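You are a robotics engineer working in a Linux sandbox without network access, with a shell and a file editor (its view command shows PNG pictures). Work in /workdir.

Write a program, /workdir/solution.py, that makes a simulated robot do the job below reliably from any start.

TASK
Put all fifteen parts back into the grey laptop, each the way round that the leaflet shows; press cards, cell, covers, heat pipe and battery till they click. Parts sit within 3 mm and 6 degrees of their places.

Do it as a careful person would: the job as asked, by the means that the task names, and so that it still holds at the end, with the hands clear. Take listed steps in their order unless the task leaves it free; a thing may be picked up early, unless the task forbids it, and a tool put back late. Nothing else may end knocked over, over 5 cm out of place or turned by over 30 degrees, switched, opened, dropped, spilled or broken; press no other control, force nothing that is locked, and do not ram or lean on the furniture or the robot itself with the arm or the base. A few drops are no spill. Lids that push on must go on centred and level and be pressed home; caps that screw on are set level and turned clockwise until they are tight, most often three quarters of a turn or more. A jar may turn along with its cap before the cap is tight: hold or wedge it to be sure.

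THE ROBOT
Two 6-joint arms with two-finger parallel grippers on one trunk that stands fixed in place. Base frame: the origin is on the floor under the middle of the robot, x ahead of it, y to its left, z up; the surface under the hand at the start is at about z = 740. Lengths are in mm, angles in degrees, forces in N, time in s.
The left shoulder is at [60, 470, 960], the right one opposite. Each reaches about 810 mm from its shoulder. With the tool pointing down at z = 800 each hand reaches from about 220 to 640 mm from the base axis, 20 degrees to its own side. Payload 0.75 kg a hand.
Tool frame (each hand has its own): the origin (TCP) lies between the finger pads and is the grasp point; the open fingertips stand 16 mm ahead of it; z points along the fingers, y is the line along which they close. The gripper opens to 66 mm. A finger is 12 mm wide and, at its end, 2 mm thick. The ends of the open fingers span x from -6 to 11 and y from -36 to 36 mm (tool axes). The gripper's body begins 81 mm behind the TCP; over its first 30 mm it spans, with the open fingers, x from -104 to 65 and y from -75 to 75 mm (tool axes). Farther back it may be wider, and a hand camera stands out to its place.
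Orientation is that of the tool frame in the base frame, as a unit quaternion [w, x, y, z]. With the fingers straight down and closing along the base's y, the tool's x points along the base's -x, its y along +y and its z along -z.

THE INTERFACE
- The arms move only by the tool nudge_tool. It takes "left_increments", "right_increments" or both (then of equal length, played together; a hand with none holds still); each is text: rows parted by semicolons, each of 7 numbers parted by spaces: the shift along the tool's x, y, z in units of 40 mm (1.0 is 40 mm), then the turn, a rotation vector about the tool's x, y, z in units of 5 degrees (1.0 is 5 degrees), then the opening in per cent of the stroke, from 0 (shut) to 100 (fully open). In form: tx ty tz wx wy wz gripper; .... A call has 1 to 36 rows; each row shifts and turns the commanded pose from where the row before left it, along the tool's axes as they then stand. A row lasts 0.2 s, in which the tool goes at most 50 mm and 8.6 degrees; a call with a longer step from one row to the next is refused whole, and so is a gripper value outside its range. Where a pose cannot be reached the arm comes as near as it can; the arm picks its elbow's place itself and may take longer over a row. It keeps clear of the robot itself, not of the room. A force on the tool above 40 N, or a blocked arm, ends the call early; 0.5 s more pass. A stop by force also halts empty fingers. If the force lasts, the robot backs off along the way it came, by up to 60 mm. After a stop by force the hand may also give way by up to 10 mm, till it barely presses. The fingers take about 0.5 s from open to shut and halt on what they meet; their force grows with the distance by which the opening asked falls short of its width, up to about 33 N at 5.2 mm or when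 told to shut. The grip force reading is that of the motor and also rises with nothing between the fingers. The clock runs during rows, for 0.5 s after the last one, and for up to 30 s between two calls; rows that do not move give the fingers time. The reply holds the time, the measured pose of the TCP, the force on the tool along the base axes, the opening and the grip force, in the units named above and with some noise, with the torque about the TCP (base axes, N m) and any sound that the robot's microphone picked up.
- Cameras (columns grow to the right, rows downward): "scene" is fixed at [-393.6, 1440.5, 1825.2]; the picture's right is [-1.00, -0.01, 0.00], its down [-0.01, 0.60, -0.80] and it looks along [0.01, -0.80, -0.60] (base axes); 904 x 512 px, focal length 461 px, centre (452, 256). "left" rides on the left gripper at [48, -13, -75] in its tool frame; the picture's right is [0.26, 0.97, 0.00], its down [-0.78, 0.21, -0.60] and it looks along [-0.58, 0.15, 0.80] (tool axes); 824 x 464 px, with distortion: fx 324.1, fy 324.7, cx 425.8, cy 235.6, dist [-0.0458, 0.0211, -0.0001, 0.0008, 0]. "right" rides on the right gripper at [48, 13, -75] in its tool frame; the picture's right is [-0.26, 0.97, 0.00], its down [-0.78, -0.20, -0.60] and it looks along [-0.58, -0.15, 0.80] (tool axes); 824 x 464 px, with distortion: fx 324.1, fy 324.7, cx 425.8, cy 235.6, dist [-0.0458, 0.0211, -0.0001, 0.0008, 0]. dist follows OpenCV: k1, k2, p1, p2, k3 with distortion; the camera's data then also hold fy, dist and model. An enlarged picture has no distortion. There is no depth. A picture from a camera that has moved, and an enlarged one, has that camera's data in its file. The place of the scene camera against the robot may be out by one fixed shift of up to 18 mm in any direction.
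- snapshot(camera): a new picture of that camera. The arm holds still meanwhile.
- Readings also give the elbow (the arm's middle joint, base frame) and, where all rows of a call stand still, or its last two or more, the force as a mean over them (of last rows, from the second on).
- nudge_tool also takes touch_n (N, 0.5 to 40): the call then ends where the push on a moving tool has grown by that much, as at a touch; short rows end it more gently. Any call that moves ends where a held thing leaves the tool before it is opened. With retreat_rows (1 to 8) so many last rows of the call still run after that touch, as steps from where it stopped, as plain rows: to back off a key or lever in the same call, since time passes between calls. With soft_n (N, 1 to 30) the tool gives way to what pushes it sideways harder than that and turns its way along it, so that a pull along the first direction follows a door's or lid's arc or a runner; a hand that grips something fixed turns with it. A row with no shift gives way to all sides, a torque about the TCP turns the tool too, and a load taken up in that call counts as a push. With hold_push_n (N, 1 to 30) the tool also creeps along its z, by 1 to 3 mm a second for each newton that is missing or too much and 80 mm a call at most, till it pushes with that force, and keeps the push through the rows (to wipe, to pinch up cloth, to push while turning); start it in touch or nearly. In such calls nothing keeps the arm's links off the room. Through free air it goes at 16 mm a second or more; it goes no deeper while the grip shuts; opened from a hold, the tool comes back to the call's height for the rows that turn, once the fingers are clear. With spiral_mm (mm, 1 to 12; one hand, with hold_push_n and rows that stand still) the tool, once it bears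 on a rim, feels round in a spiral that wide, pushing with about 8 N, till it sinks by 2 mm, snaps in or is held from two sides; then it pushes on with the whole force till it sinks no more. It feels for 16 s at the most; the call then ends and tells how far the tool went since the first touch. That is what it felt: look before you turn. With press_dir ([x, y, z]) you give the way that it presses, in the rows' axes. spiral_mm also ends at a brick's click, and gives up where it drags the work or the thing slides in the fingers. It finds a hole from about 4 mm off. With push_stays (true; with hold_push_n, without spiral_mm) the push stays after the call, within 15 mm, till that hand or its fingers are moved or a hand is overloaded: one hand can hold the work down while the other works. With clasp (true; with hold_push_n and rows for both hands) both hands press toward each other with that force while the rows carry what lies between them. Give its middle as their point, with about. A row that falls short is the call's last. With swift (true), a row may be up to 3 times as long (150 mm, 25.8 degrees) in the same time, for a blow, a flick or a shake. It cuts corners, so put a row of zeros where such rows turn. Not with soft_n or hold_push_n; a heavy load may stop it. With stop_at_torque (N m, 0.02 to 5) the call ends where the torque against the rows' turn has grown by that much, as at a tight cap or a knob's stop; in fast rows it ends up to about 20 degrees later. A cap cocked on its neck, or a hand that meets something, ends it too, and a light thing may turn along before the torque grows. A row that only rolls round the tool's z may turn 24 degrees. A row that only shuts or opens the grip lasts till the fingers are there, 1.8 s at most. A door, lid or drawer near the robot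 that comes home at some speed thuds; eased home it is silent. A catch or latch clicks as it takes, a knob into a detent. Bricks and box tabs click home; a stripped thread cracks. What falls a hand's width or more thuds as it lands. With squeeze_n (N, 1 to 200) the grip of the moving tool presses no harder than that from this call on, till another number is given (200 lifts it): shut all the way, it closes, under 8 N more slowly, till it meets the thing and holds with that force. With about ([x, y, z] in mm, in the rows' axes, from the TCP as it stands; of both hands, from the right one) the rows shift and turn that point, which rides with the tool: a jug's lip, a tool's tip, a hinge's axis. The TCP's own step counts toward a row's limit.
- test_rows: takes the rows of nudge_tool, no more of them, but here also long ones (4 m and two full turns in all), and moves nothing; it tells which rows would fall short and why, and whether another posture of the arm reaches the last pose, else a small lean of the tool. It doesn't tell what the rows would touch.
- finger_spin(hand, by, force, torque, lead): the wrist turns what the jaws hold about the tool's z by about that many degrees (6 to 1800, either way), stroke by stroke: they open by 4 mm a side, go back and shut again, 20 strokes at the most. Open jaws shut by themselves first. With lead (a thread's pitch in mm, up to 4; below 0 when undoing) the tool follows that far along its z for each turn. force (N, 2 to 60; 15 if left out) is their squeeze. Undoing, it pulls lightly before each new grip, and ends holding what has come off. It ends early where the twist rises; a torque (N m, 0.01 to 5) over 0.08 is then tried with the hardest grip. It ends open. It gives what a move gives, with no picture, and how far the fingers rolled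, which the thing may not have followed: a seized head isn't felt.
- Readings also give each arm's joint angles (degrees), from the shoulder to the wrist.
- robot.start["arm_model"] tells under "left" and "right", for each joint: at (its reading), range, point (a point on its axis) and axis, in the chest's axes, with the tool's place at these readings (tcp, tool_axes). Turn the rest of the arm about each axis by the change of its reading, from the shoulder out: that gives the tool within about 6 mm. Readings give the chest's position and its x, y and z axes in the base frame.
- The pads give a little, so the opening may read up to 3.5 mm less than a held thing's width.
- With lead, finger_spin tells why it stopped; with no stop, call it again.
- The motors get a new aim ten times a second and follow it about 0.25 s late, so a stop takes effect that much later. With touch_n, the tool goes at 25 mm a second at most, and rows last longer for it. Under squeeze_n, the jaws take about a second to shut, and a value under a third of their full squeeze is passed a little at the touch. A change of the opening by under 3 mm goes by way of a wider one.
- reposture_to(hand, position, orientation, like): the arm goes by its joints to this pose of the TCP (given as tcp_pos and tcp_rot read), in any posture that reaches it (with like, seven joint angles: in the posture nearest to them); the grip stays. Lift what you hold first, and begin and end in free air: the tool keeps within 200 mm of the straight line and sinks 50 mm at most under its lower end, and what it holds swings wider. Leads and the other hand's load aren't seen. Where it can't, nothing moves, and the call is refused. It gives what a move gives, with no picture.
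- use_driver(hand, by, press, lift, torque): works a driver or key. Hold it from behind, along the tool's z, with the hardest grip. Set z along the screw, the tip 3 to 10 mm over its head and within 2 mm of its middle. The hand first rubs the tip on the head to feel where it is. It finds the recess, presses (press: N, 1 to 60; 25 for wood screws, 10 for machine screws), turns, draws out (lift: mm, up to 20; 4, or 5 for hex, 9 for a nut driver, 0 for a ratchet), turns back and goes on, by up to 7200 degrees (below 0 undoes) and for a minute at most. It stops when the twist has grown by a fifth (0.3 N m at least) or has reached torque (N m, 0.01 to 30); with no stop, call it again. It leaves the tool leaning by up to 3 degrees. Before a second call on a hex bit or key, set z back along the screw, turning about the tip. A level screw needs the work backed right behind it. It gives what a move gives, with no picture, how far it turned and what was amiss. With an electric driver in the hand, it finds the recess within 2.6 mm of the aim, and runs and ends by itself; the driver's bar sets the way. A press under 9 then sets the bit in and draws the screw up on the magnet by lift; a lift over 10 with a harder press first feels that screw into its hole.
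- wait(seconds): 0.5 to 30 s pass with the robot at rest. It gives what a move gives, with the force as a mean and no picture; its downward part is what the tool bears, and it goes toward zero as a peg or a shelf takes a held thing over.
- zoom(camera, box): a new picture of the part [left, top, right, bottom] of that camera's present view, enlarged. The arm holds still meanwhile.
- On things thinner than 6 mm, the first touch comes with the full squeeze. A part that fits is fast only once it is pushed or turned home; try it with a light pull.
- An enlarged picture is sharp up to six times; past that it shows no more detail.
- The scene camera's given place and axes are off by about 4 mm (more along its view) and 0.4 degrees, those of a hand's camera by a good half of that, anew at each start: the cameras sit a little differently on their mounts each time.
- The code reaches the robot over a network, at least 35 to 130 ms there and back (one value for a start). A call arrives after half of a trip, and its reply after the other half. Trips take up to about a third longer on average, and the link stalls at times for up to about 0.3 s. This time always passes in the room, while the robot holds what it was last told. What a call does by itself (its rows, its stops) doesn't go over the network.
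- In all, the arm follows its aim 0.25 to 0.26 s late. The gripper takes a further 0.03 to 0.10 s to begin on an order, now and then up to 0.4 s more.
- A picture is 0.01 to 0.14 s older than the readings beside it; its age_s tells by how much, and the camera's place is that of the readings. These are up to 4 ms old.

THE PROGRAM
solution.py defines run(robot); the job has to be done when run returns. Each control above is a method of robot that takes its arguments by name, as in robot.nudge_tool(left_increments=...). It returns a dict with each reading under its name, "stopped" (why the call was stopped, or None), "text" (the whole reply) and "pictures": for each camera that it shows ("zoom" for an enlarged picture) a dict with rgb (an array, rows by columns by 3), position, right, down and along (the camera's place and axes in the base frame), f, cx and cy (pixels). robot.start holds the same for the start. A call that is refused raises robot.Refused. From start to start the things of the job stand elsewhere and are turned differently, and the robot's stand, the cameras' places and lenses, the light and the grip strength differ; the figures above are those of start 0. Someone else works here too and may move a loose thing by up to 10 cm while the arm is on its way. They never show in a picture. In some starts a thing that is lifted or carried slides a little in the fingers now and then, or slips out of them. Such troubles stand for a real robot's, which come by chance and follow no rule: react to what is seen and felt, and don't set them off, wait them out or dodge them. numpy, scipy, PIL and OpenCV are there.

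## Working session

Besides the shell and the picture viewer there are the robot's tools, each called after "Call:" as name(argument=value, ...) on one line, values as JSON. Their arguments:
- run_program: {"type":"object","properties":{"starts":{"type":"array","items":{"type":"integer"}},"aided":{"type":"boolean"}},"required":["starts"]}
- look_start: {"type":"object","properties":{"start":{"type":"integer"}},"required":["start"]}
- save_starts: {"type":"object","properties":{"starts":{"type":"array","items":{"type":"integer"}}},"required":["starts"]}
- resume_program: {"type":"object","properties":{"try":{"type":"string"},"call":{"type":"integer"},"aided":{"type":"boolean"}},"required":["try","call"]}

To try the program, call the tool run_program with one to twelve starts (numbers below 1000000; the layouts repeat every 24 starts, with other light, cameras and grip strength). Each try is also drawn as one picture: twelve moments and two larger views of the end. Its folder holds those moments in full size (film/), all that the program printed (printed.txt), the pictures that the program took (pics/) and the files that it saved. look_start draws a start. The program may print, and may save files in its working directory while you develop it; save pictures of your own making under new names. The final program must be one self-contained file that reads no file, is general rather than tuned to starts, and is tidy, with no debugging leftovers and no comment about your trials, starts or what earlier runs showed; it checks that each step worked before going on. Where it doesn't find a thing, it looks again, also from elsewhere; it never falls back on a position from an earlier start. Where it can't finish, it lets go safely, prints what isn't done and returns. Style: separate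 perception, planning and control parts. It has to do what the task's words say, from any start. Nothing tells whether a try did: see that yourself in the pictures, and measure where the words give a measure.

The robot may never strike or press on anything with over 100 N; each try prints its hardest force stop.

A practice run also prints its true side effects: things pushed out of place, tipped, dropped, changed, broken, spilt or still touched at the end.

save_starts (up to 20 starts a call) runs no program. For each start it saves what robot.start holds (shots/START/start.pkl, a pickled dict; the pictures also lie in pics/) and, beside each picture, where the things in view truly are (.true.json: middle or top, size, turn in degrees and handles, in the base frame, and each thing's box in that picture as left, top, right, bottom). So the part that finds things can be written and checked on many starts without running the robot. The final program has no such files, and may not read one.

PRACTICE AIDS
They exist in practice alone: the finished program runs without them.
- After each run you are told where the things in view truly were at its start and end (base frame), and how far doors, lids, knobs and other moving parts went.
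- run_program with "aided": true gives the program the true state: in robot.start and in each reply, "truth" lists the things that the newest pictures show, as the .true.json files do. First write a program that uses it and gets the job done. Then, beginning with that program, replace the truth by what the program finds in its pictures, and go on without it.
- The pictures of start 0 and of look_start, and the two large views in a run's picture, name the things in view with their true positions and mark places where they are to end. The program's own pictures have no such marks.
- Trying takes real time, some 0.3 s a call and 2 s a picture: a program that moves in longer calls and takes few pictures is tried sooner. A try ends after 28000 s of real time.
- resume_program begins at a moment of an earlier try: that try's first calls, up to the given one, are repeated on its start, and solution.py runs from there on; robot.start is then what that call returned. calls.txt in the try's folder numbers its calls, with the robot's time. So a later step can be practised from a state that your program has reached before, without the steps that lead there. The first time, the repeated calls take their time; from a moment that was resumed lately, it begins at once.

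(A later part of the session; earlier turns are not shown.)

Call:
run_program(starts=[117,119,120,121,122,123,124,125,126,127,128,129])

```text
start 117: the program ran to its end; ended at 906 s after 701 calls; force stops 0; side effects: none; picture: runs/029_start117/film.png
truly, at the start (base frame, mm): laptop touchpad middle [434.0, 483.0, 754.0], turned -74.0 degrees; laptop speaker middle [618.0, 536.0, 750.0], turned -136.0 degrees; laptop speaker middle [497.0, -179.0, 750.0], turned 109.0 degrees; cooling fan middle [470.0, 391.0, 749.0], turned 46.0 degrees; cooling fan middle [691.0, -272.0, 744.0], turned 84.0 degrees; green memory module middle [418.0, -183.0, 754.0], turned -88.0 degrees; green memory module middle [418.0, -287.0, 754.0], turned -92.0 degrees; black drive card middle [510.0, 508.0, 754.0], turned -72.0 degrees; white wireless card middle [612.0, 393.0, 754.0], turned -74.0 degrees; clock cell middle [594.0, 455.0, 754.0], turned -74.0 degrees; red port board middle [575.0, -235.0, 756.0], turned -87.0 degrees; copper heat pipe middle [317.0, 66.0, 754.0], turned -95.0 degrees; blue heat spreader middle [541.0, 399.0, 754.0], turned -76.0 degrees; perforated shield middle [324.0, -192.0, 749.0], turned 52.0 degrees; slim battery middle [367.0, 407.0, 749.0], turned -74.0 degrees; pipe rest middle [323.0, 66.0, 747.0], turned -95.0 degrees
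truly, at the end (base frame, mm): laptop touchpad middle [424.0, 80.0, 751.0], turned -90.0 degrees; laptop speaker middle [421.0, 216.0, 754.0], turned 90.0 degrees; laptop speaker middle [422.0, -56.0, 754.0], turned 90.0 degrees; cooling fan middle [559.0, 201.0, 753.0], turned -90.0 degrees; cooling fan middle [560.0, -39.0, 753.0], turned -90.0 degrees; black drive card middle [477.0, 185.0, 755.0], turned -90.0 degrees; white wireless card middle [478.0, 35.0, 755.0], turned -90.0 degrees; clock cell middle [478.0, 95.0, 755.0], turned -89.0 degrees; red port board middle [484.0, -60.0, 758.0], turned -90.0 degrees; copper heat pipe middle [578.0, 81.0, 755.0], turned -90.0 degrees; blue heat spreader middle [477.0, 189.0, 760.0], turned -90.0 degrees; perforated shield middle [522.0, 81.0, 755.0], turned -90.0 degrees; slim battery middle [424.0, 80.0, 759.0], turned -90.0 degrees; wide parts board middle [483.0, 440.0, 746.0], turned -74.0 degrees; touchpad bracket middle [415.0, -780.0, 756.0], turned -92.0 degrees; parts board middle [460.0, -780.0, 746.0], turned -90.0 degrees
memory module: the fingers missed the memory module
all fifteen parts are fitted

start 119: the program ran to its end; ended at 830 s after 606 calls; force stops 0; side effects: none; picture: runs/029_start119/film.png
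truly, at the start (base frame, mm): laptop touchpad middle [469.0, 406.0, 754.0], turned -89.0 degrees; laptop speaker middle [764.0, 440.0, 745.0], turned -12.0 degrees; laptop speaker middle [350.0, -207.0, 750.0], turned 94.0 degrees; cooling fan middle [432.0, 281.0, 749.0], turned -93.0 degrees; cooling fan middle [753.0, -311.0, 744.0], turned -29.0 degrees; green memory module middle [459.0, -224.0, 754.0], turned -86.0 degrees; green memory module middle [462.0, -328.0, 754.0], turned -90.0 degrees; black drive card middle [549.0, 410.0, 754.0], turned -87.0 degrees; white wireless card middle [618.0, 272.0, 754.0], turned -89.0 degrees; clock cell middle [617.0, 337.0, 754.0], turned -89.0 degrees; red port board middle [617.0, -271.0, 756.0], turned -85.0 degrees; copper heat pipe middle [366.0, 33.0, 754.0], turned -89.0 degrees; blue heat spreader middle [550.0, 297.0, 754.0], turned -91.0 degrees; perforated shield middle [363.0, -354.0, 749.0], turned -42.0 degrees; slim battery middle [336.0, 394.0, 749.0], turned -85.0 degrees; pipe rest middle [372.0, 33.0, 747.0], turned -89.0 degrees
truly, at the end (base frame, mm): laptop touchpad middle [454.0, 54.0, 751.0], turned -90.0 degrees; laptop speaker middle [452.0, 190.0, 754.0], turned -90.0 degrees; laptop speaker middle [451.0, -83.0, 754.0], turned -90.0 degrees; cooling fan middle [590.0, 173.0, 753.0], turned -90.0 degrees; cooling fan middle [589.0, -67.0, 753.0], turned -90.0 degrees; green memory module middle [552.0, 92.0, 755.0], turned -90.0 degrees; black drive card middle [508.0, 158.0, 755.0], turned -91.0 degrees; white wireless card middle [508.0, 8.0, 755.0], turned -89.0 degrees; clock cell middle [508.0, 68.0, 755.0], turned -100.0 degrees; red port board middle [513.0, -87.0, 758.0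], turned -90.0 degrees; copper heat pipe middle [608.0, 53.0, 755.0], turned -90.0 degrees; blue heat spreader middle [508.0, 162.0, 760.0], turned -91.0 degrees; perforated shield middle [552.0, 53.0, 755.0], turned 90.0 degrees; slim battery middle [454.0, 54.0, 759.0], turned -90.0 degrees; wide parts board middle [505.0, 351.0, 746.0], turned -89.0 degrees; narrow parts board middle [492.0, -275.0, 746.0], turned -88.0 degrees
touchpad: stopped in row 4 (left hand): the held thing left the tool; the commanded pose is now the measured one
memory module: stopped in row 10 (right hand): the held thing left the tool; the commanded pose is now the measured one
all fifteen parts are fitted

start 120: the program ran to its end; ended at 777 s after 629 calls; force stops 0; side effects: none; picture: runs/029_start120/film.png
truly, at the start (base frame, mm): laptop touchpad middle [382.0, 434.0, 754.0], turned -91.0 degrees; laptop speaker middle [296.0, 396.0, 750.0], turned 62.0 degrees; laptop speaker middle [657.0, -291.0, 745.0], turned -160.0 degrees; cooling fan middle [700.0, 305.0, 744.0], turned 60.0 degrees; cooling fan middle [536.0, -216.0, 749.0], turned -114.0 degrees; green memory module middle [373.0, -243.0, 754.0], turned -85.0 degrees; green memory module middle [378.0, -347.0, 754.0], turned -89.0 degrees; black drive card middle [462.0, 435.0, 754.0], turned -89.0 degrees; white wireless card middle [527.0, 296.0, 754.0], turned -91.0 degrees; clock cell middle [528.0, 361.0, 754.0], turned -91.0 degrees; red port board middle [533.0, -288.0, 756.0], turned -84.0 degrees; copper heat pipe middle [266.0, -1.0, 754.0], turned -86.0 degrees; blue heat spreader middle [460.0, 322.0, 754.0], turned -93.0 degrees; perforated shield middle [268.0,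 -264.0, 749.0], turned 80.0 degrees; slim battery middle [306.0, 293.0, 749.0], turned 164.0 degrees; pipe rest middle [272.0, -1.0, 747.0], turned -86.0 degrees
truly, at the end (base frame, mm): laptop touchpad middle [375.0, 31.0, 751.0], turned -90.0 degrees; laptop speaker middle [372.0, 166.0, 754.0], turned 90.0 degrees; laptop speaker middle [373.0, -106.0, 754.0], turned 90.0 degrees; cooling fan middle [510.0, 151.0, 753.0], turned -90.0 degrees; cooling fan middle [511.0, -90.0, 753.0], turned -90.0 degrees; black drive card middle [428.0, 134.0, 755.0], turned -90.0 degrees; white wireless card middle [429.0, -16.0, 755.0], turned -90.0 degrees; clock cell middle [429.0, 44.0, 755.0], turned -20.0 degrees; red port board middle [435.0, -111.0, 758.0], turned -90.0 degrees; copper heat pipe middle [529.0, 31.0, 755.0], turned -90.0 degrees; blue heat spreader middle [428.0, 138.0, 760.0], turned -90.0 degrees; perforated shield middle [473.0, 30.0, 755.0], turned -90.0 degrees; slim battery middle [375.0, 30.0, 759.0], turned -90.0 degrees; wide parts board middle [416.0, 378.0, 746.0], turned -91.0 degrees; narrow parts board middle [408.0, -294.0, 746.0], turned -87.0 degrees; touchpad bracket middle [365.0, -830.0, 756.0], turned -92.0 degrees
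all fifteen parts are fitted

start 121: the program ran to its end; ended at 757 s after 521 calls; force stops 0; side effects: none; picture: runs/029_start121/film.png
truly, at the start (base frame, mm): laptop touchpad middle [415.0, 360.0, 754.0], turned -90.0 degrees; laptop speaker middle [507.0, -519.0, 745.0], turned -114.0 degrees; cooling fan middle [698.0, 292.0, 744.0], turned -64.0 degrees; cooling fan middle [606.0, -256.0, 749.0], turned 176.0 degrees; green memory module middle [426.0, -272.0, 754.0], turned -89.0 degrees; green memory module middle [424.0, -376.0, 754.0], turned -93.0 degrees; black drive card middle [495.0, 363.0, 754.0], turned -88.0 degrees; white wireless card middle [562.0, 225.0, 754.0], turned -90.0 degrees; clock cell middle [562.0, 290.0, 754.0], turned -90.0 degrees; red port board middle [582.0, -328.0, 756.0], turned -88.0 degrees; copper heat pipe middle [311.0, -5.0, 754.0], turned -91.0 degrees; blue heat spreader middle [495.0, 250.0, 754.0], turned -92.0 degrees; perforated shield middle [299.0, -367.0, 749.0], turned 72.0 degrees; slim battery middle [343.0, 212.0, 749.0], turned -9.0 degrees; pipe rest middle [317.0, -5.0, 747.0], turned -91.0 degrees; wide parts board middle [450.0, 305.0, 746.0], turned -90.0 degrees
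truly, at the end (base frame, mm): laptop touchpad middle [426.0, -20.0, 751.0], turned -90.0 degrees; laptop speaker middle [423.0, 116.0, 754.0], turned 90.0 degrees; laptop speaker middle [424.0, -156.0, 754.0], turned 90.0 degrees; cooling fan middle [561.0, 101.0, 753.0], turned -90.0 degrees; cooling fan middle [562.0, -140.0, 753.0], turned -90.0 degrees; black drive card middle [479.0, 84.0, 755.0], turned -90.0 degrees; white wireless card middle [480.0, -66.0, 755.0], turned -90.0 degrees; clock cell middle [480.0, -6.0, 755.0], turned 168.0 degrees; red port board middle [486.0, -161.0, 758.0], turned -90.0 degrees; copper heat pipe middle [580.0, -20.0, 755.0], turned -91.0 degrees; blue heat spreader middle [479.0, 88.0, 760.0], turned -90.0 degrees; perforated shield middle [524.0, -20.0, 755.0], turned -90.0 degrees; slim battery middle [426.0, -20.0, 759.0], turned -90.0 degrees; narrow parts board middle [457.0, -325.0, 746.0], turned -91.0 degrees; folded blue t-shirt middle [475.0, 793.0, 769.0], turned -89.0 degrees; folded grey t-shirt middle [471.0, 783.0, 749.0], turned -91.0 degrees
all fifteen parts are fitted

start 122: the program ran to its end; ended at 802 s after 550 calls; force stops 0; side effects: none; picture: runs/029_start122/film.png
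truly, at the start (base frame, mm): laptop touchpad middle [457.0, 340.0, 754.0], turned -91.0 degrees; laptop speaker middle [702.0, 227.0, 745.0], turned -92.0 degrees; laptop speaker middle [511.0, -511.0, 748.0], turned -98.0 degrees; cooling fan middle [432.0, 239.0, 749.0], turned -166.0 degrees; cooling fan middle [672.0, -315.0, 749.0], turned -47.0 degrees; green memory module middle [477.0, -342.0, 754.0], turned -86.0 degrees; green memory module middle [480.0, -446.0, 754.0], turned -90.0 degrees; black drive card middle [537.0, 341.0, 754.0], turned -89.0 degrees; white wireless card middle [600.0, 202.0, 754.0], turned -91.0 degrees; clock cell middle [602.0, 267.0, 754.0], turned -91.0 degrees; red port board middle [635.0, -390.0, 756.0], turned -85.0 degrees; copper heat pipe middle [357.0, -25.0, 754.0], turned -98.0 degrees; blue heat spreader middle [534.0, 228.0, 754.0], turned -93.0 degrees; perforated shield middle [387.0, -489.0, 749.0], turned -114.0 degrees; slim battery middle [339.0, 302.0, 749.0], turned 77.0 degrees; wide parts board middle [490.0, 284.0, 746.0], turned -91.0 degrees
truly, at the end (base frame, mm): laptop touchpad middle [451.0, -65.0, 751.0], turned -90.0 degrees; laptop speaker middle [448.0, 71.0, 754.0], turned -90.0 degrees; laptop speaker middle [448.0, -201.0, 754.0], turned -90.0 degrees; cooling fan middle [586.0, 55.0, 753.0], turned -90.0 degrees; cooling fan middle [586.0, -186.0, 753.0], turned -90.0 degrees; black drive card middle [505.0, 39.0, 755.0], turned -90.0 degrees; white wireless card middle [505.0, -111.0, 755.0], turned -90.0 degrees; clock cell middle [505.0, -51.0, 755.0], turned -103.0 degrees; red port board middle [511.0, -206.0, 758.0], turned -90.0 degrees; copper heat pipe middle [605.0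, -65.0, 755.0], turned -90.0 degrees; blue heat spreader middle [505.0, 43.0, 760.0], turned -90.0 degrees; perforated shield middle [549.0, -65.0, 755.0], turned -90.0 degrees; slim battery middle [451.0, -65.0, 759.0], turned -90.0 degrees; narrow parts board middle [510.0, -393.0, 746.0], turned -88.0 degrees; folded blue t-shirt middle [525.0, 743.0, 769.0], turned -89.0 degrees; folded grey t-shirt middle [521.0, 733.0, 749.0], turned -91.0 degrees
wireless card: stopped in row 4 (left hand): the held thing left the tool; the commanded pose is now the measured one
all fifteen parts are fitted

start 123: the program ran to its end; ended at 787 s after 564 calls; force stops 0; side effects: none; picture: runs/029_start123/film.png
truly, at the start (base frame, mm): laptop touchpad middle [415.0, 360.0, 754.0], turned -90.0 degrees; laptop speaker middle [497.0, 477.0, 745.0], turned 63.0 degrees; laptop speaker middle [672.0, -364.0, 745.0], turned 13.0 degrees; cooling fan middle [675.0, 238.0, 744.0], turned -108.0 degrees; cooling fan middle [640.0, -267.0, 747.0], turned 75.0 degrees; green memory module middle [417.0, -263.0, 754.0], turned -88.0 degrees; green memory module middle [417.0, -367.0, 754.0], turned -92.0 degrees; black drive card middle [495.0, 363.0, 754.0], turned -88.0 degrees; white wireless card middle [562.0, 225.0, 754.0], turned -90.0 degrees; clock cell middle [562.0, 290.0, 754.0], turned -90.0 degrees; red port board middle [574.0, -315.0, 756.0], turned -87.0 degrees; copper heat pipe middle [309.0, -13.0, 754.0], turned -98.0 degrees; blue heat spreader middle [495.0, 250.0, 754.0], turned -92.0 degrees; perforated shield middle [344.0, -315.0, 749.0], turned -89.0 degrees; slim battery middle [296.0, 347.0, 749.0], turned -103.0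 degrees; pipe rest middle [315.0, -14.0, 747.0], turned -98.0 degrees
truly, at the end (base frame, mm): laptop touchpad middle [425.0, -20.0, 751.0], turned -90.0 degrees; laptop speaker middle [423.0, 116.0, 754.0], turned 90.0 degrees; laptop speaker middle [422.0, -156.0, 754.0], turned 90.0 degrees; cooling fan middle [561.0, 100.0, 753.0], turned -90.0 degrees; cooling fan middle [560.0, -141.0, 753.0], turned -90.0 degrees; black drive card middle [479.0, 84.0, 755.0], turned -90.0 degrees; white wireless card middle [479.0, -66.0, 755.0], turned -88.0 degrees; clock cell middle [479.0, -6.0, 755.0], turned 155.0 degrees; red port board middle [485.0, -161.0, 758.0], turned -90.0 degrees; copper heat pipe middle [579.0, -20.0, 755.0], turned -90.0 degrees; blue heat spreader middle [479.0, 88.0, 760.0], turned -90.0 degrees; perforated shield middle [523.0, -20.0, 755.0], turned 90.0 degrees; slim battery middle [425.0, -20.0, 759.0], turned -90.0 degrees; folded blue t-shirt middle [475.0, 793.0, 769.0], turned -89.0 degrees; wide parts board middle [450.0, 305.0, 746.0], turned -90.0 degrees; narrow parts board middle [449.0, -315.0, 746.0], turned -90.0 degrees
putting the memory module back
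all fifteen parts are fitted

start 124: the program ran to its end; ended at 976 s after 695 calls; force stops 0; side effects: none; picture: runs/029_start124/film.png
truly, at the start (base frame, mm): laptop touchpad middle [495.0, 434.0, 754.0], turned -88.0 degrees; laptop speaker middle [744.0, 447.0, 745.0], turned 139.0 degrees; laptop speaker middle [650.0, -430.0, 750.0], turned 73.0 degrees; cooling fan middle [511.0, 285.0, 749.0], turned -25.0 degrees; cooling fan middle [639.0, -326.0, 749.0], turned -176.0 degrees; green memory module middle [577.0, -279.0, 754.0], turned -84.0 degrees; green memory module middle [585.0, -383.0, 754.0], turned -88.0 degrees; black drive card middle [575.0, 440.0, 754.0], turned -86.0 degrees; white wireless card middle [647.0, 305.0, 754.0], turned -88.0 degrees; clock cell middle [644.0, 370.0, 754.0], turned -88.0 degrees; red port board middle [737.0, -319.0, 756.0], turned -83.0 degrees; copper heat pipe middle [406.0, 33.0, 754.0], turned -96.0 degrees; blue heat spreader middle [579.0, 327.0, 754.0], turned -90.0 degrees; perforated shield middle [468.0, -413.0, 749.0], turned 64.0 degrees; slim battery middle [412.0, 375.0, 749.0], turned -88.0 degrees; pipe rest middle [412.0, 32.0, 747.0], turned -96.0 degrees
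truly, at the end (base frame, mm): laptop touchpad middle [503.0, 52.0, 751.0], turned -90.0 degrees; laptop speaker middle [502.0, 189.0, 754.0], turned 89.0 degrees; laptop speaker middle [500.0, -84.0, 754.0], turned 90.0 degrees; cooling fan middle [640.0, 171.0, 753.0], turned -90.0 degrees; cooling fan middle [638.0, -68.0, 753.0], turned -90.0 degrees; black drive card middle [557.0, 156.0, 755.0], turned -90.0 degrees; white wireless card middle [556.0, 6.0, 755.0], turned -88.0 degrees; clock cell middle [557.0, 66.0, 755.0], turned -129.0 degrees; red port board middle [561.0, -89.0, 758.0], turned -91.0 degrees; copper heat pipe middle [657.0, 51.0, 755.0], turned -91.0 degrees; blue heat spreader middle [557.0, 160.0, 760.0], turned -90.0 degrees; perforated shield middle [601.0, 52.0, 755.0], turned -91.0 degrees; slim battery middle [503.0, 53.0, 759.0], turned -90.0 degrees; wide parts board middle [532.0, 380.0, 746.0], turned -88.0 degrees; touchpad bracket middle [515.0, -830.0, 756.0], turned -92.0 degrees; narrow parts board middle [613.0, -329.0, 746.0], turned -86.0 degrees
memory module: the fingers missed the memory module
all fifteen parts are fitted

start 125: the program ran to its end; ended at 1184 s after 731 calls; force stops 0; side effects: none; picture: runs/029_start125/film.png
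truly, at the start (base frame, mm): laptop touchpad middle [473.0, 364.0, 754.0], turned -90.0 degrees; laptop speaker middle [754.0, 303.0, 745.0], turned -106.0 degrees; laptop speaker middle [558.0, -441.0, 750.0], turned -28.0 degrees; cooling fan middle [472.0, 244.0, 749.0], turned -86.0 degrees; cooling fan middle [584.0, -355.0, 749.0], turned 19.0 degrees; green memory module middle [505.0, -281.0, 754.0], turned -92.0 degrees; green memory module middle [498.0, -385.0, 754.0], turned -96.0 degrees; black drive card middle [553.0, 367.0, 754.0], turned -88.0 degrees; white wireless card middle [619.0, 229.0, 754.0], turned -90.0 degrees; clock cell middle [620.0, 294.0, 754.0], turned -90.0 degrees; red port board middle [658.0, -345.0, 756.0], turned -91.0 degrees; copper heat pipe middle [354.0, 29.0, 754.0], turned -90.0 degrees; blue heat spreader middle [553.0, 254.0, 754.0], turned -92.0 degrees; perforated shield middle [418.0, -362.0, 749.0], turned -101.0 degrees; slim battery middle [378.0, 365.0, 749.0], turned -95.0 degrees; pipe rest middle [360.0, 29.0, 747.0], turned -90.0 degrees
truly, at the end (base frame, mm): laptop touchpad middle [449.0, -46.0, 751.0], turned -89.0 degrees; laptop speaker middle [445.0, 90.0, 754.0], turned -89.0 degrees; laptop speaker middle [450.0, -182.0, 754.0], turned -89.0 degrees; cooling fan middle [583.0, 76.0, 753.0], turned -89.0 degrees; cooling fan middle [588.0, -164.0, 753.0], turned -89.0 degrees; black drive card middle [502.0, 59.0, 755.0], turned -89.0 degrees; white wireless card middle [504.0, -91.0, 755.0], turned -89.0 degrees; clock cell middle [503.0, -31.0, 755.0], turned -130.0 degrees; red port board middle [512.0, -186.0, 758.0], turned -89.0 degrees; copper heat pipe middle [604.0, -44.0,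 755.0], turned -89.0 degrees; blue heat spreader middle [502.0, 63.0, 760.0], turned -89.0 degrees; perforated shield middle [548.0, -45.0, 755.0], turned -89.0 degrees; slim battery middle [450.0, -46.0, 759.0], turned -89.0 degrees; folded blue t-shirt middle [525.0, 793.0, 769.0], turned -89.0 degrees; wide parts board middle [508.0, 309.0, 746.0], turned -90.0 degrees; narrow parts board middle [533.0, -335.0, 746.0], turned -94.0 degrees
wireless card: stopped in row 3 (right hand): the held thing left the tool; the commanded pose is now the measured one
wireless card: the fingers missed the upturned wireless card
all fifteen parts are fitted

start 126: the program ran to its end; ended at 732 s after 508 calls; force stops 0; side effects: none; picture: runs/029_start126/film.png
truly, at the start (base frame, mm): laptop touchpad middle [362.0, 455.0, 754.0], turned -90.0 degrees; laptop speaker middle [628.0, 299.0, 745.0], turned -130.0 degrees; laptop speaker middle [588.0, -140.0, 745.0], turned -41.0 degrees; cooling fan middle [379.0, 299.0, 749.0], turned 101.0 degrees; cooling fan middle [483.0, -179.0, 749.0], turned 105.0 degrees; green memory module middle [344.0, -230.0, 754.0], turned -86.0 degrees; green memory module middle [348.0, -334.0, 754.0], turned -90.0 degrees; black drive card middle [442.0, 457.0, 754.0], turned -88.0 degrees; white wireless card middle [508.0, 319.0, 754.0], turned -90.0 degrees; clock cell middle [509.0, 384.0, 754.0], turned -90.0 degrees; red port board middle [503.0, -275.0, 756.0], turned -85.0 degrees; copper heat pipe middle [263.0, 45.0, 754.0], turned -91.0 degrees; blue heat spreader middle [441.0, 344.0, 754.0], turned -92.0 degrees; perforated shield middle [369.0, -429.0, 747.0], turned -16.0 degrees; slim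 battery middle [255.0, 354.0, 749.0], turned 96.0 degrees; wide parts board middle [397.0, 399.0, 746.0], turned -90.0 degrees
truly, at the end (base frame, mm): laptop touchpad middle [375.0, 79.0, 751.0], turned -90.0 degrees; laptop speaker middle [372.0, 215.0, 754.0], turned 90.0 degrees; laptop speaker middle [373.0, -57.0, 754.0], turned -90.0 degrees; cooling fan middle [510.0, 200.0, 753.0], turned -90.0 degrees; cooling fan middle [511.0, -40.0, 753.0], turned -90.0 degrees; black drive card middle [429.0, 183.0, 755.0], turned -89.0 degrees; white wireless card middle [429.0, 33.0, 755.0], turned -88.0 degrees; clock cell middle [429.0, 93.0, 755.0], turned 75.0 degrees; red port board middle [435.0, -62.0, 758.0], turned -90.0 degrees; copper heat pipe middle [529.0, 80.0, 755.0], turned -90.0 degrees; blue heat spreader middle [429.0, 187.0, 760.0], turned -90.0 degrees; perforated shield middle [473.0, 79.0, 755.0], turned -90.0 degrees; slim battery middle [375.0, 79.0, 759.0], turned -90.0 degrees; wide parts board middle [397.0, 399.0, 746.0], turned -90.0 degrees; touchpad bracket middle [365.0, -780.0, 756.0], turned -92.0 degrees; green touchpad middle [455.0, -780.0, 754.0], turned -87.0 degrees
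all fifteen parts are fitted

start 127: the program ran to its end; ended at 787 s after 565 calls; force stops 1, the hardest at 40 N; side effects: none; picture: runs/029_start127/film.png
truly, at the start (base frame, mm): laptop touchpad middle [404.0, 529.0, 754.0], turned -95.0 degrees; laptop speaker middle [613.0, 540.0, 749.0], turned 107.0 degrees; laptop speaker middle [473.0, -200.0, 750.0], turned -176.0 degrees; cooling fan middle [596.0, 355.0, 748.0], turned -130.0 degrees; cooling fan middle [415.0, -342.0, 744.0], turned 75.0 degrees; green memory module middle [368.0, -133.0, 754.0], turned -88.0 degrees; green memory module middle [368.0, -237.0, 754.0], turned -92.0 degrees; black drive card middle [484.0, 525.0, 754.0], turned -93.0 degrees; white wireless card middle [538.0, 381.0, 754.0], turned -95.0 degrees; clock cell middle [544.0, 446.0, 754.0], turned -95.0 degrees; red port board middle [525.0, -185.0, 756.0], turned -87.0 degrees; copper heat pipe middle [267.0, 139.0, 754.0], turned -97.0 degrees; blue heat spreader middle [473.0, 412.0, 754.0], turned -97.0 degrees; perforated shield middle [273.0, -155.0, 749.0], turned -64.0 degrees; slim battery middle [314.0, 482.0, 749.0], turned -95.0 degrees; pipe rest middle [273.0, 138.0, 747.0], turned -97.0 degrees
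truly, at the end (base frame, mm): laptop touchpad middle [375.0, 130.0, 751.0], turned -90.0 degrees; laptop speaker middle [373.0, 266.0, 754.0], turned -90.0 degrees; laptop speaker middle [373.0, -6.0, 754.0], turned 90.0 degrees; cooling fan middle [511.0, 250.0, 753.0], turned -90.0 degrees; cooling fan middle [511.0, 10.0, 753.0], turned -90.0 degrees; black drive card middle [429.0, 234.0, 755.0], turned -90.0 degrees; white wireless card middle [429.0, 84.0, 755.0], turned -90.0 degrees; clock cell middle [429.0, 144.0, 755.0], turned 73.0 degrees; red port board middle [435.0, -11.0, 758.0], turned -90.0 degrees; copper heat pipe middle [529.0, 130.0, 755.0], turned -90.0 degrees; blue heat spreader middle [429.0, 238.0, 760.0], turned 90.0 degrees; perforated shield middle [473.0, 130.0, 755.0], turned -90.0 degrees; slim battery middle [375.0, 130.0, 759.0], turned -90.0 degrees; wide parts board middle [434.0, 471.0, 746.0], turned -95.0 degrees; touchpad bracket middle [365.0, -730.0, 756.0], turned -92.0 degrees; green touchpad middle [455.0, -730.0, 754.0], turned -87.0 degrees
memory module: stopped in row 1 (right hand): the force on the tool passed its limit at 40 N (the readings are from after the stop); the commanded pose is now the measured one
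the fan seems to have shifted
all fifteen parts are fitted

start 128: the program ran to its end; ended at 718 s after 517 calls; force stops 0; side effects: none; picture: runs/029_start128/film.png
truly, at the start (base frame, mm): laptop touchpad middle [436.0, 409.0, 754.0], turned -88.0 degrees; laptop speaker middle [686.0, 184.0, 745.0], turned -88.0 degrees; laptop speaker middle [401.0, -494.0, 745.0], turned -73.0 degrees; cooling fan middle [312.0, 217.0, 748.0], turned 106.0 degrees; cooling fan middle [475.0, -248.0, 749.0], turned 88.0 degrees; green memory module middle [417.0, -287.0, 754.0], turned -89.0 degrees; green memory module middle [415.0, -391.0, 754.0], turned -93.0 degrees; black drive card middle [516.0, 415.0, 754.0], turned -86.0 degrees; white wireless card middle [588.0, 280.0, 754.0], turned -88.0 degrees; clock cell middle [585.0, 345.0, 754.0], turned -88.0 degrees; red port board middle [573.0, -341.0, 756.0], turned -88.0 degrees; copper heat pipe middle [312.0, -64.0, 754.0], turned -84.0 degrees; blue heat spreader middle [520.0, 303.0, 754.0], turned -90.0 degrees; perforated shield middle [306.0, -311.0, 749.0], turned -114.0 degrees; slim battery middle [330.0, 429.0, 749.0], turned 79.0 degrees; pipe rest middle [318.0, -63.0, 747.0], turned -84.0 degrees
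truly, at the end (base frame, mm): laptop touchpad middle [425.0, -20.0, 751.0], turned -90.0 degrees; laptop speaker middle [423.0, 116.0, 754.0], turned -90.0 degrees; laptop speaker middle [422.0, -156.0, 754.0], turned -90.0 degrees; cooling fan middle [561.0, -140.0, 753.0], turned -90.0 degrees; black drive card middle [479.0, 84.0, 755.0], turned -90.0 degrees; white wireless card middle [479.0, -66.0, 755.0], turned -89.0 degrees; clock cell middle [479.0, -6.0, 755.0], turned -89.0 degrees; red port board middle [485.0, -161.0, 758.0], turned -90.0 degrees; copper heat pipe middle [579.0, -20.0, 755.0], turned -90.0 degrees; blue heat spreader middle [479.0, 88.0, 760.0], turned 90.0 degrees; perforated shield middle [523.0, -20.0, 755.0], turned 90.0 degrees; slim battery middle [425.0, -20.0, 759.0], turned -90.0 degrees; narrow parts board middle [448.0, -339.0, 746.0], turned -91.0 degrees; wide parts board middle [473.0, 356.0, 746.0], turned -88.0 degrees; folded blue t-shirt middle [475.0, 793.0, 769.0], turned -89.0 degrees; folded grey t-shirt middle [471.0, 783.0, 749.0], turned -91.0 degrees
all fifteen parts are fitted

start 129: the program ran to its end; ended at 671 s after 481 calls; force stops 0; side effects: none; picture: runs/029_start129/film.png
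truly, at the start (base frame, mm): laptop touchpad middle [396.0, 358.0, 754.0], turned -91.0 degrees; laptop speaker middle [656.0, 218.0, 745.0], turned -112.0 degrees; laptop speaker middle [673.0, -429.0, 748.0], turned -113.0 degrees; cooling fan middle [539.0, 362.0, 749.0], turned 143.0 degrees; cooling fan middle [521.0, -419.0, 749.0], turned -73.0 degrees; green memory module middle [470.0, -303.0, 754.0], turned -96.0 degrees; green memory module middle [455.0, -406.0, 754.0], turned -100.0 degrees; black drive card middle [476.0, 360.0, 754.0], turned -89.0 degrees; white wireless card middle [541.0, 221.0, 754.0], turned -91.0 degrees; clock cell middle [542.0, 286.0, 754.0], turned -91.0 degrees; red port board middle [617.0, -377.0, 756.0], turned -95.0 degrees; copper heat pipe middle [302.0, 0.0, 754.0], turned -85.0 degrees; blue heat spreader middle [474.0, 247.0, 754.0], turned -93.0 degrees; perforated shield middle [330.0, -422.0, 747.0], turned -77.0 degrees; slim battery middle [310.0, 304.0, 749.0], turned -91.0 degrees; pipe rest middle [307.0, 0.0, 747.0], turned -85.0 degrees
truly, at the end (base frame, mm): laptop touchpad middle [425.0, -20.0, 751.0], turned -90.0 degrees; laptop speaker middle [423.0, 116.0, 754.0], turned -90.0 degrees; laptop speaker middle [422.0, -156.0, 754.0], turned 90.0 degrees; cooling fan middle [560.0, 100.0, 753.0], turned -90.0 degrees; cooling fan middle [561.0, -140.0, 753.0], turned -90.0 degrees; black drive card middle [479.0, 84.0, 755.0], turned -90.0 degrees; white wireless card middle [479.0, -66.0, 755.0], turned -89.0 degrees; clock cell middle [479.0, -6.0, 755.0], turned 151.0 degrees; red port board middle [485.0, -161.0, 758.0], turned -90.0 degrees; copper heat pipe middle [579.0, -20.0, 755.0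], turned -90.0 degrees; blue heat spreader middle [479.0, 88.0, 760.0], turned -90.0 degrees; perforated shield middle [523.0, -20.0, 755.0], turned -90.0 degrees; slim battery middle [425.0, -20.0, 759.0], turned -90.0 degrees; narrow parts board middle [494.0, -359.0, 746.0], turned -98.0 degrees; folded blue t-shirt middle [475.0, 793.0, 769.0], turned -89.0 degrees; wide parts board middle [430.0, 302.0, 746.0], turned -91.0 degrees
fan: the fan is no longer where it was
all fifteen parts are fitted
```

```bash
cd /workdir; ls runs/029_start128 runs/029_start128/film; ls runs/029_start128/pics | wc -l; for s in 117 119 120 121 122 123 124 125 126 127 128 129; do echo -n "$s: "; grep -ci "click" runs/029_start$s/calls.txt; done; head -c 600 runs/029_start128/calls.txt
```

```text
runs/029_start128:
calls.txt
film
film.png
pics
printed.txt
solution.py

runs/029_start128/film:
00_0s.png
01_23s.png
02_56s.png
03_114s.png
04_144s.png
05_180s.png
06_240s.png
07_297s.png
08_368s.png
09_461s.png
10_601s.png
11_718s.png
310
117: 0
119: 0
120: 0
121: 0
122: 0
123: 0
124: 0
125: 0
126: 0
127: 0
128: 0
129: 0
1 3.6 s nudge_tool
2 5.3 s nudge_tool
3 5.4 s zoom
4 8.7 s nudge_tool
5 8.8 s zoom
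6 11.8 s nudge_tool
7 11.9 s zoom
8 17.7 s nudge_tool
9 17.7 s zoom
10 19.9 s nudge_tool
11 20.0 s zoom
12 23.4 s nudge_tool
13 23.4 s zoom
14 27.0 s nudge_tool
15 27.1 s zoom
16 28.8 s nudge_tool
17 28.9 s zoom
18 30.7 s nudge_tool
19 35.8 s nudge_tool
20 35.9 s zoom
21 38.9 s nudge_tool
22 39.0 s zoom
23 44.9 s nudge_tool
24 44.9 s zoom
25 46.9 s nudge_tool
26 46.9 s zoom
27 50.3 s nudge_tool
28 50.4 s zoom
29 54.2 s nudge_tool
30 54.2 s zoom
31 56.0 s nudge_tool
32 56.1 s zoom
33 93.8 s nudge_tool
34 96.1 s n
```

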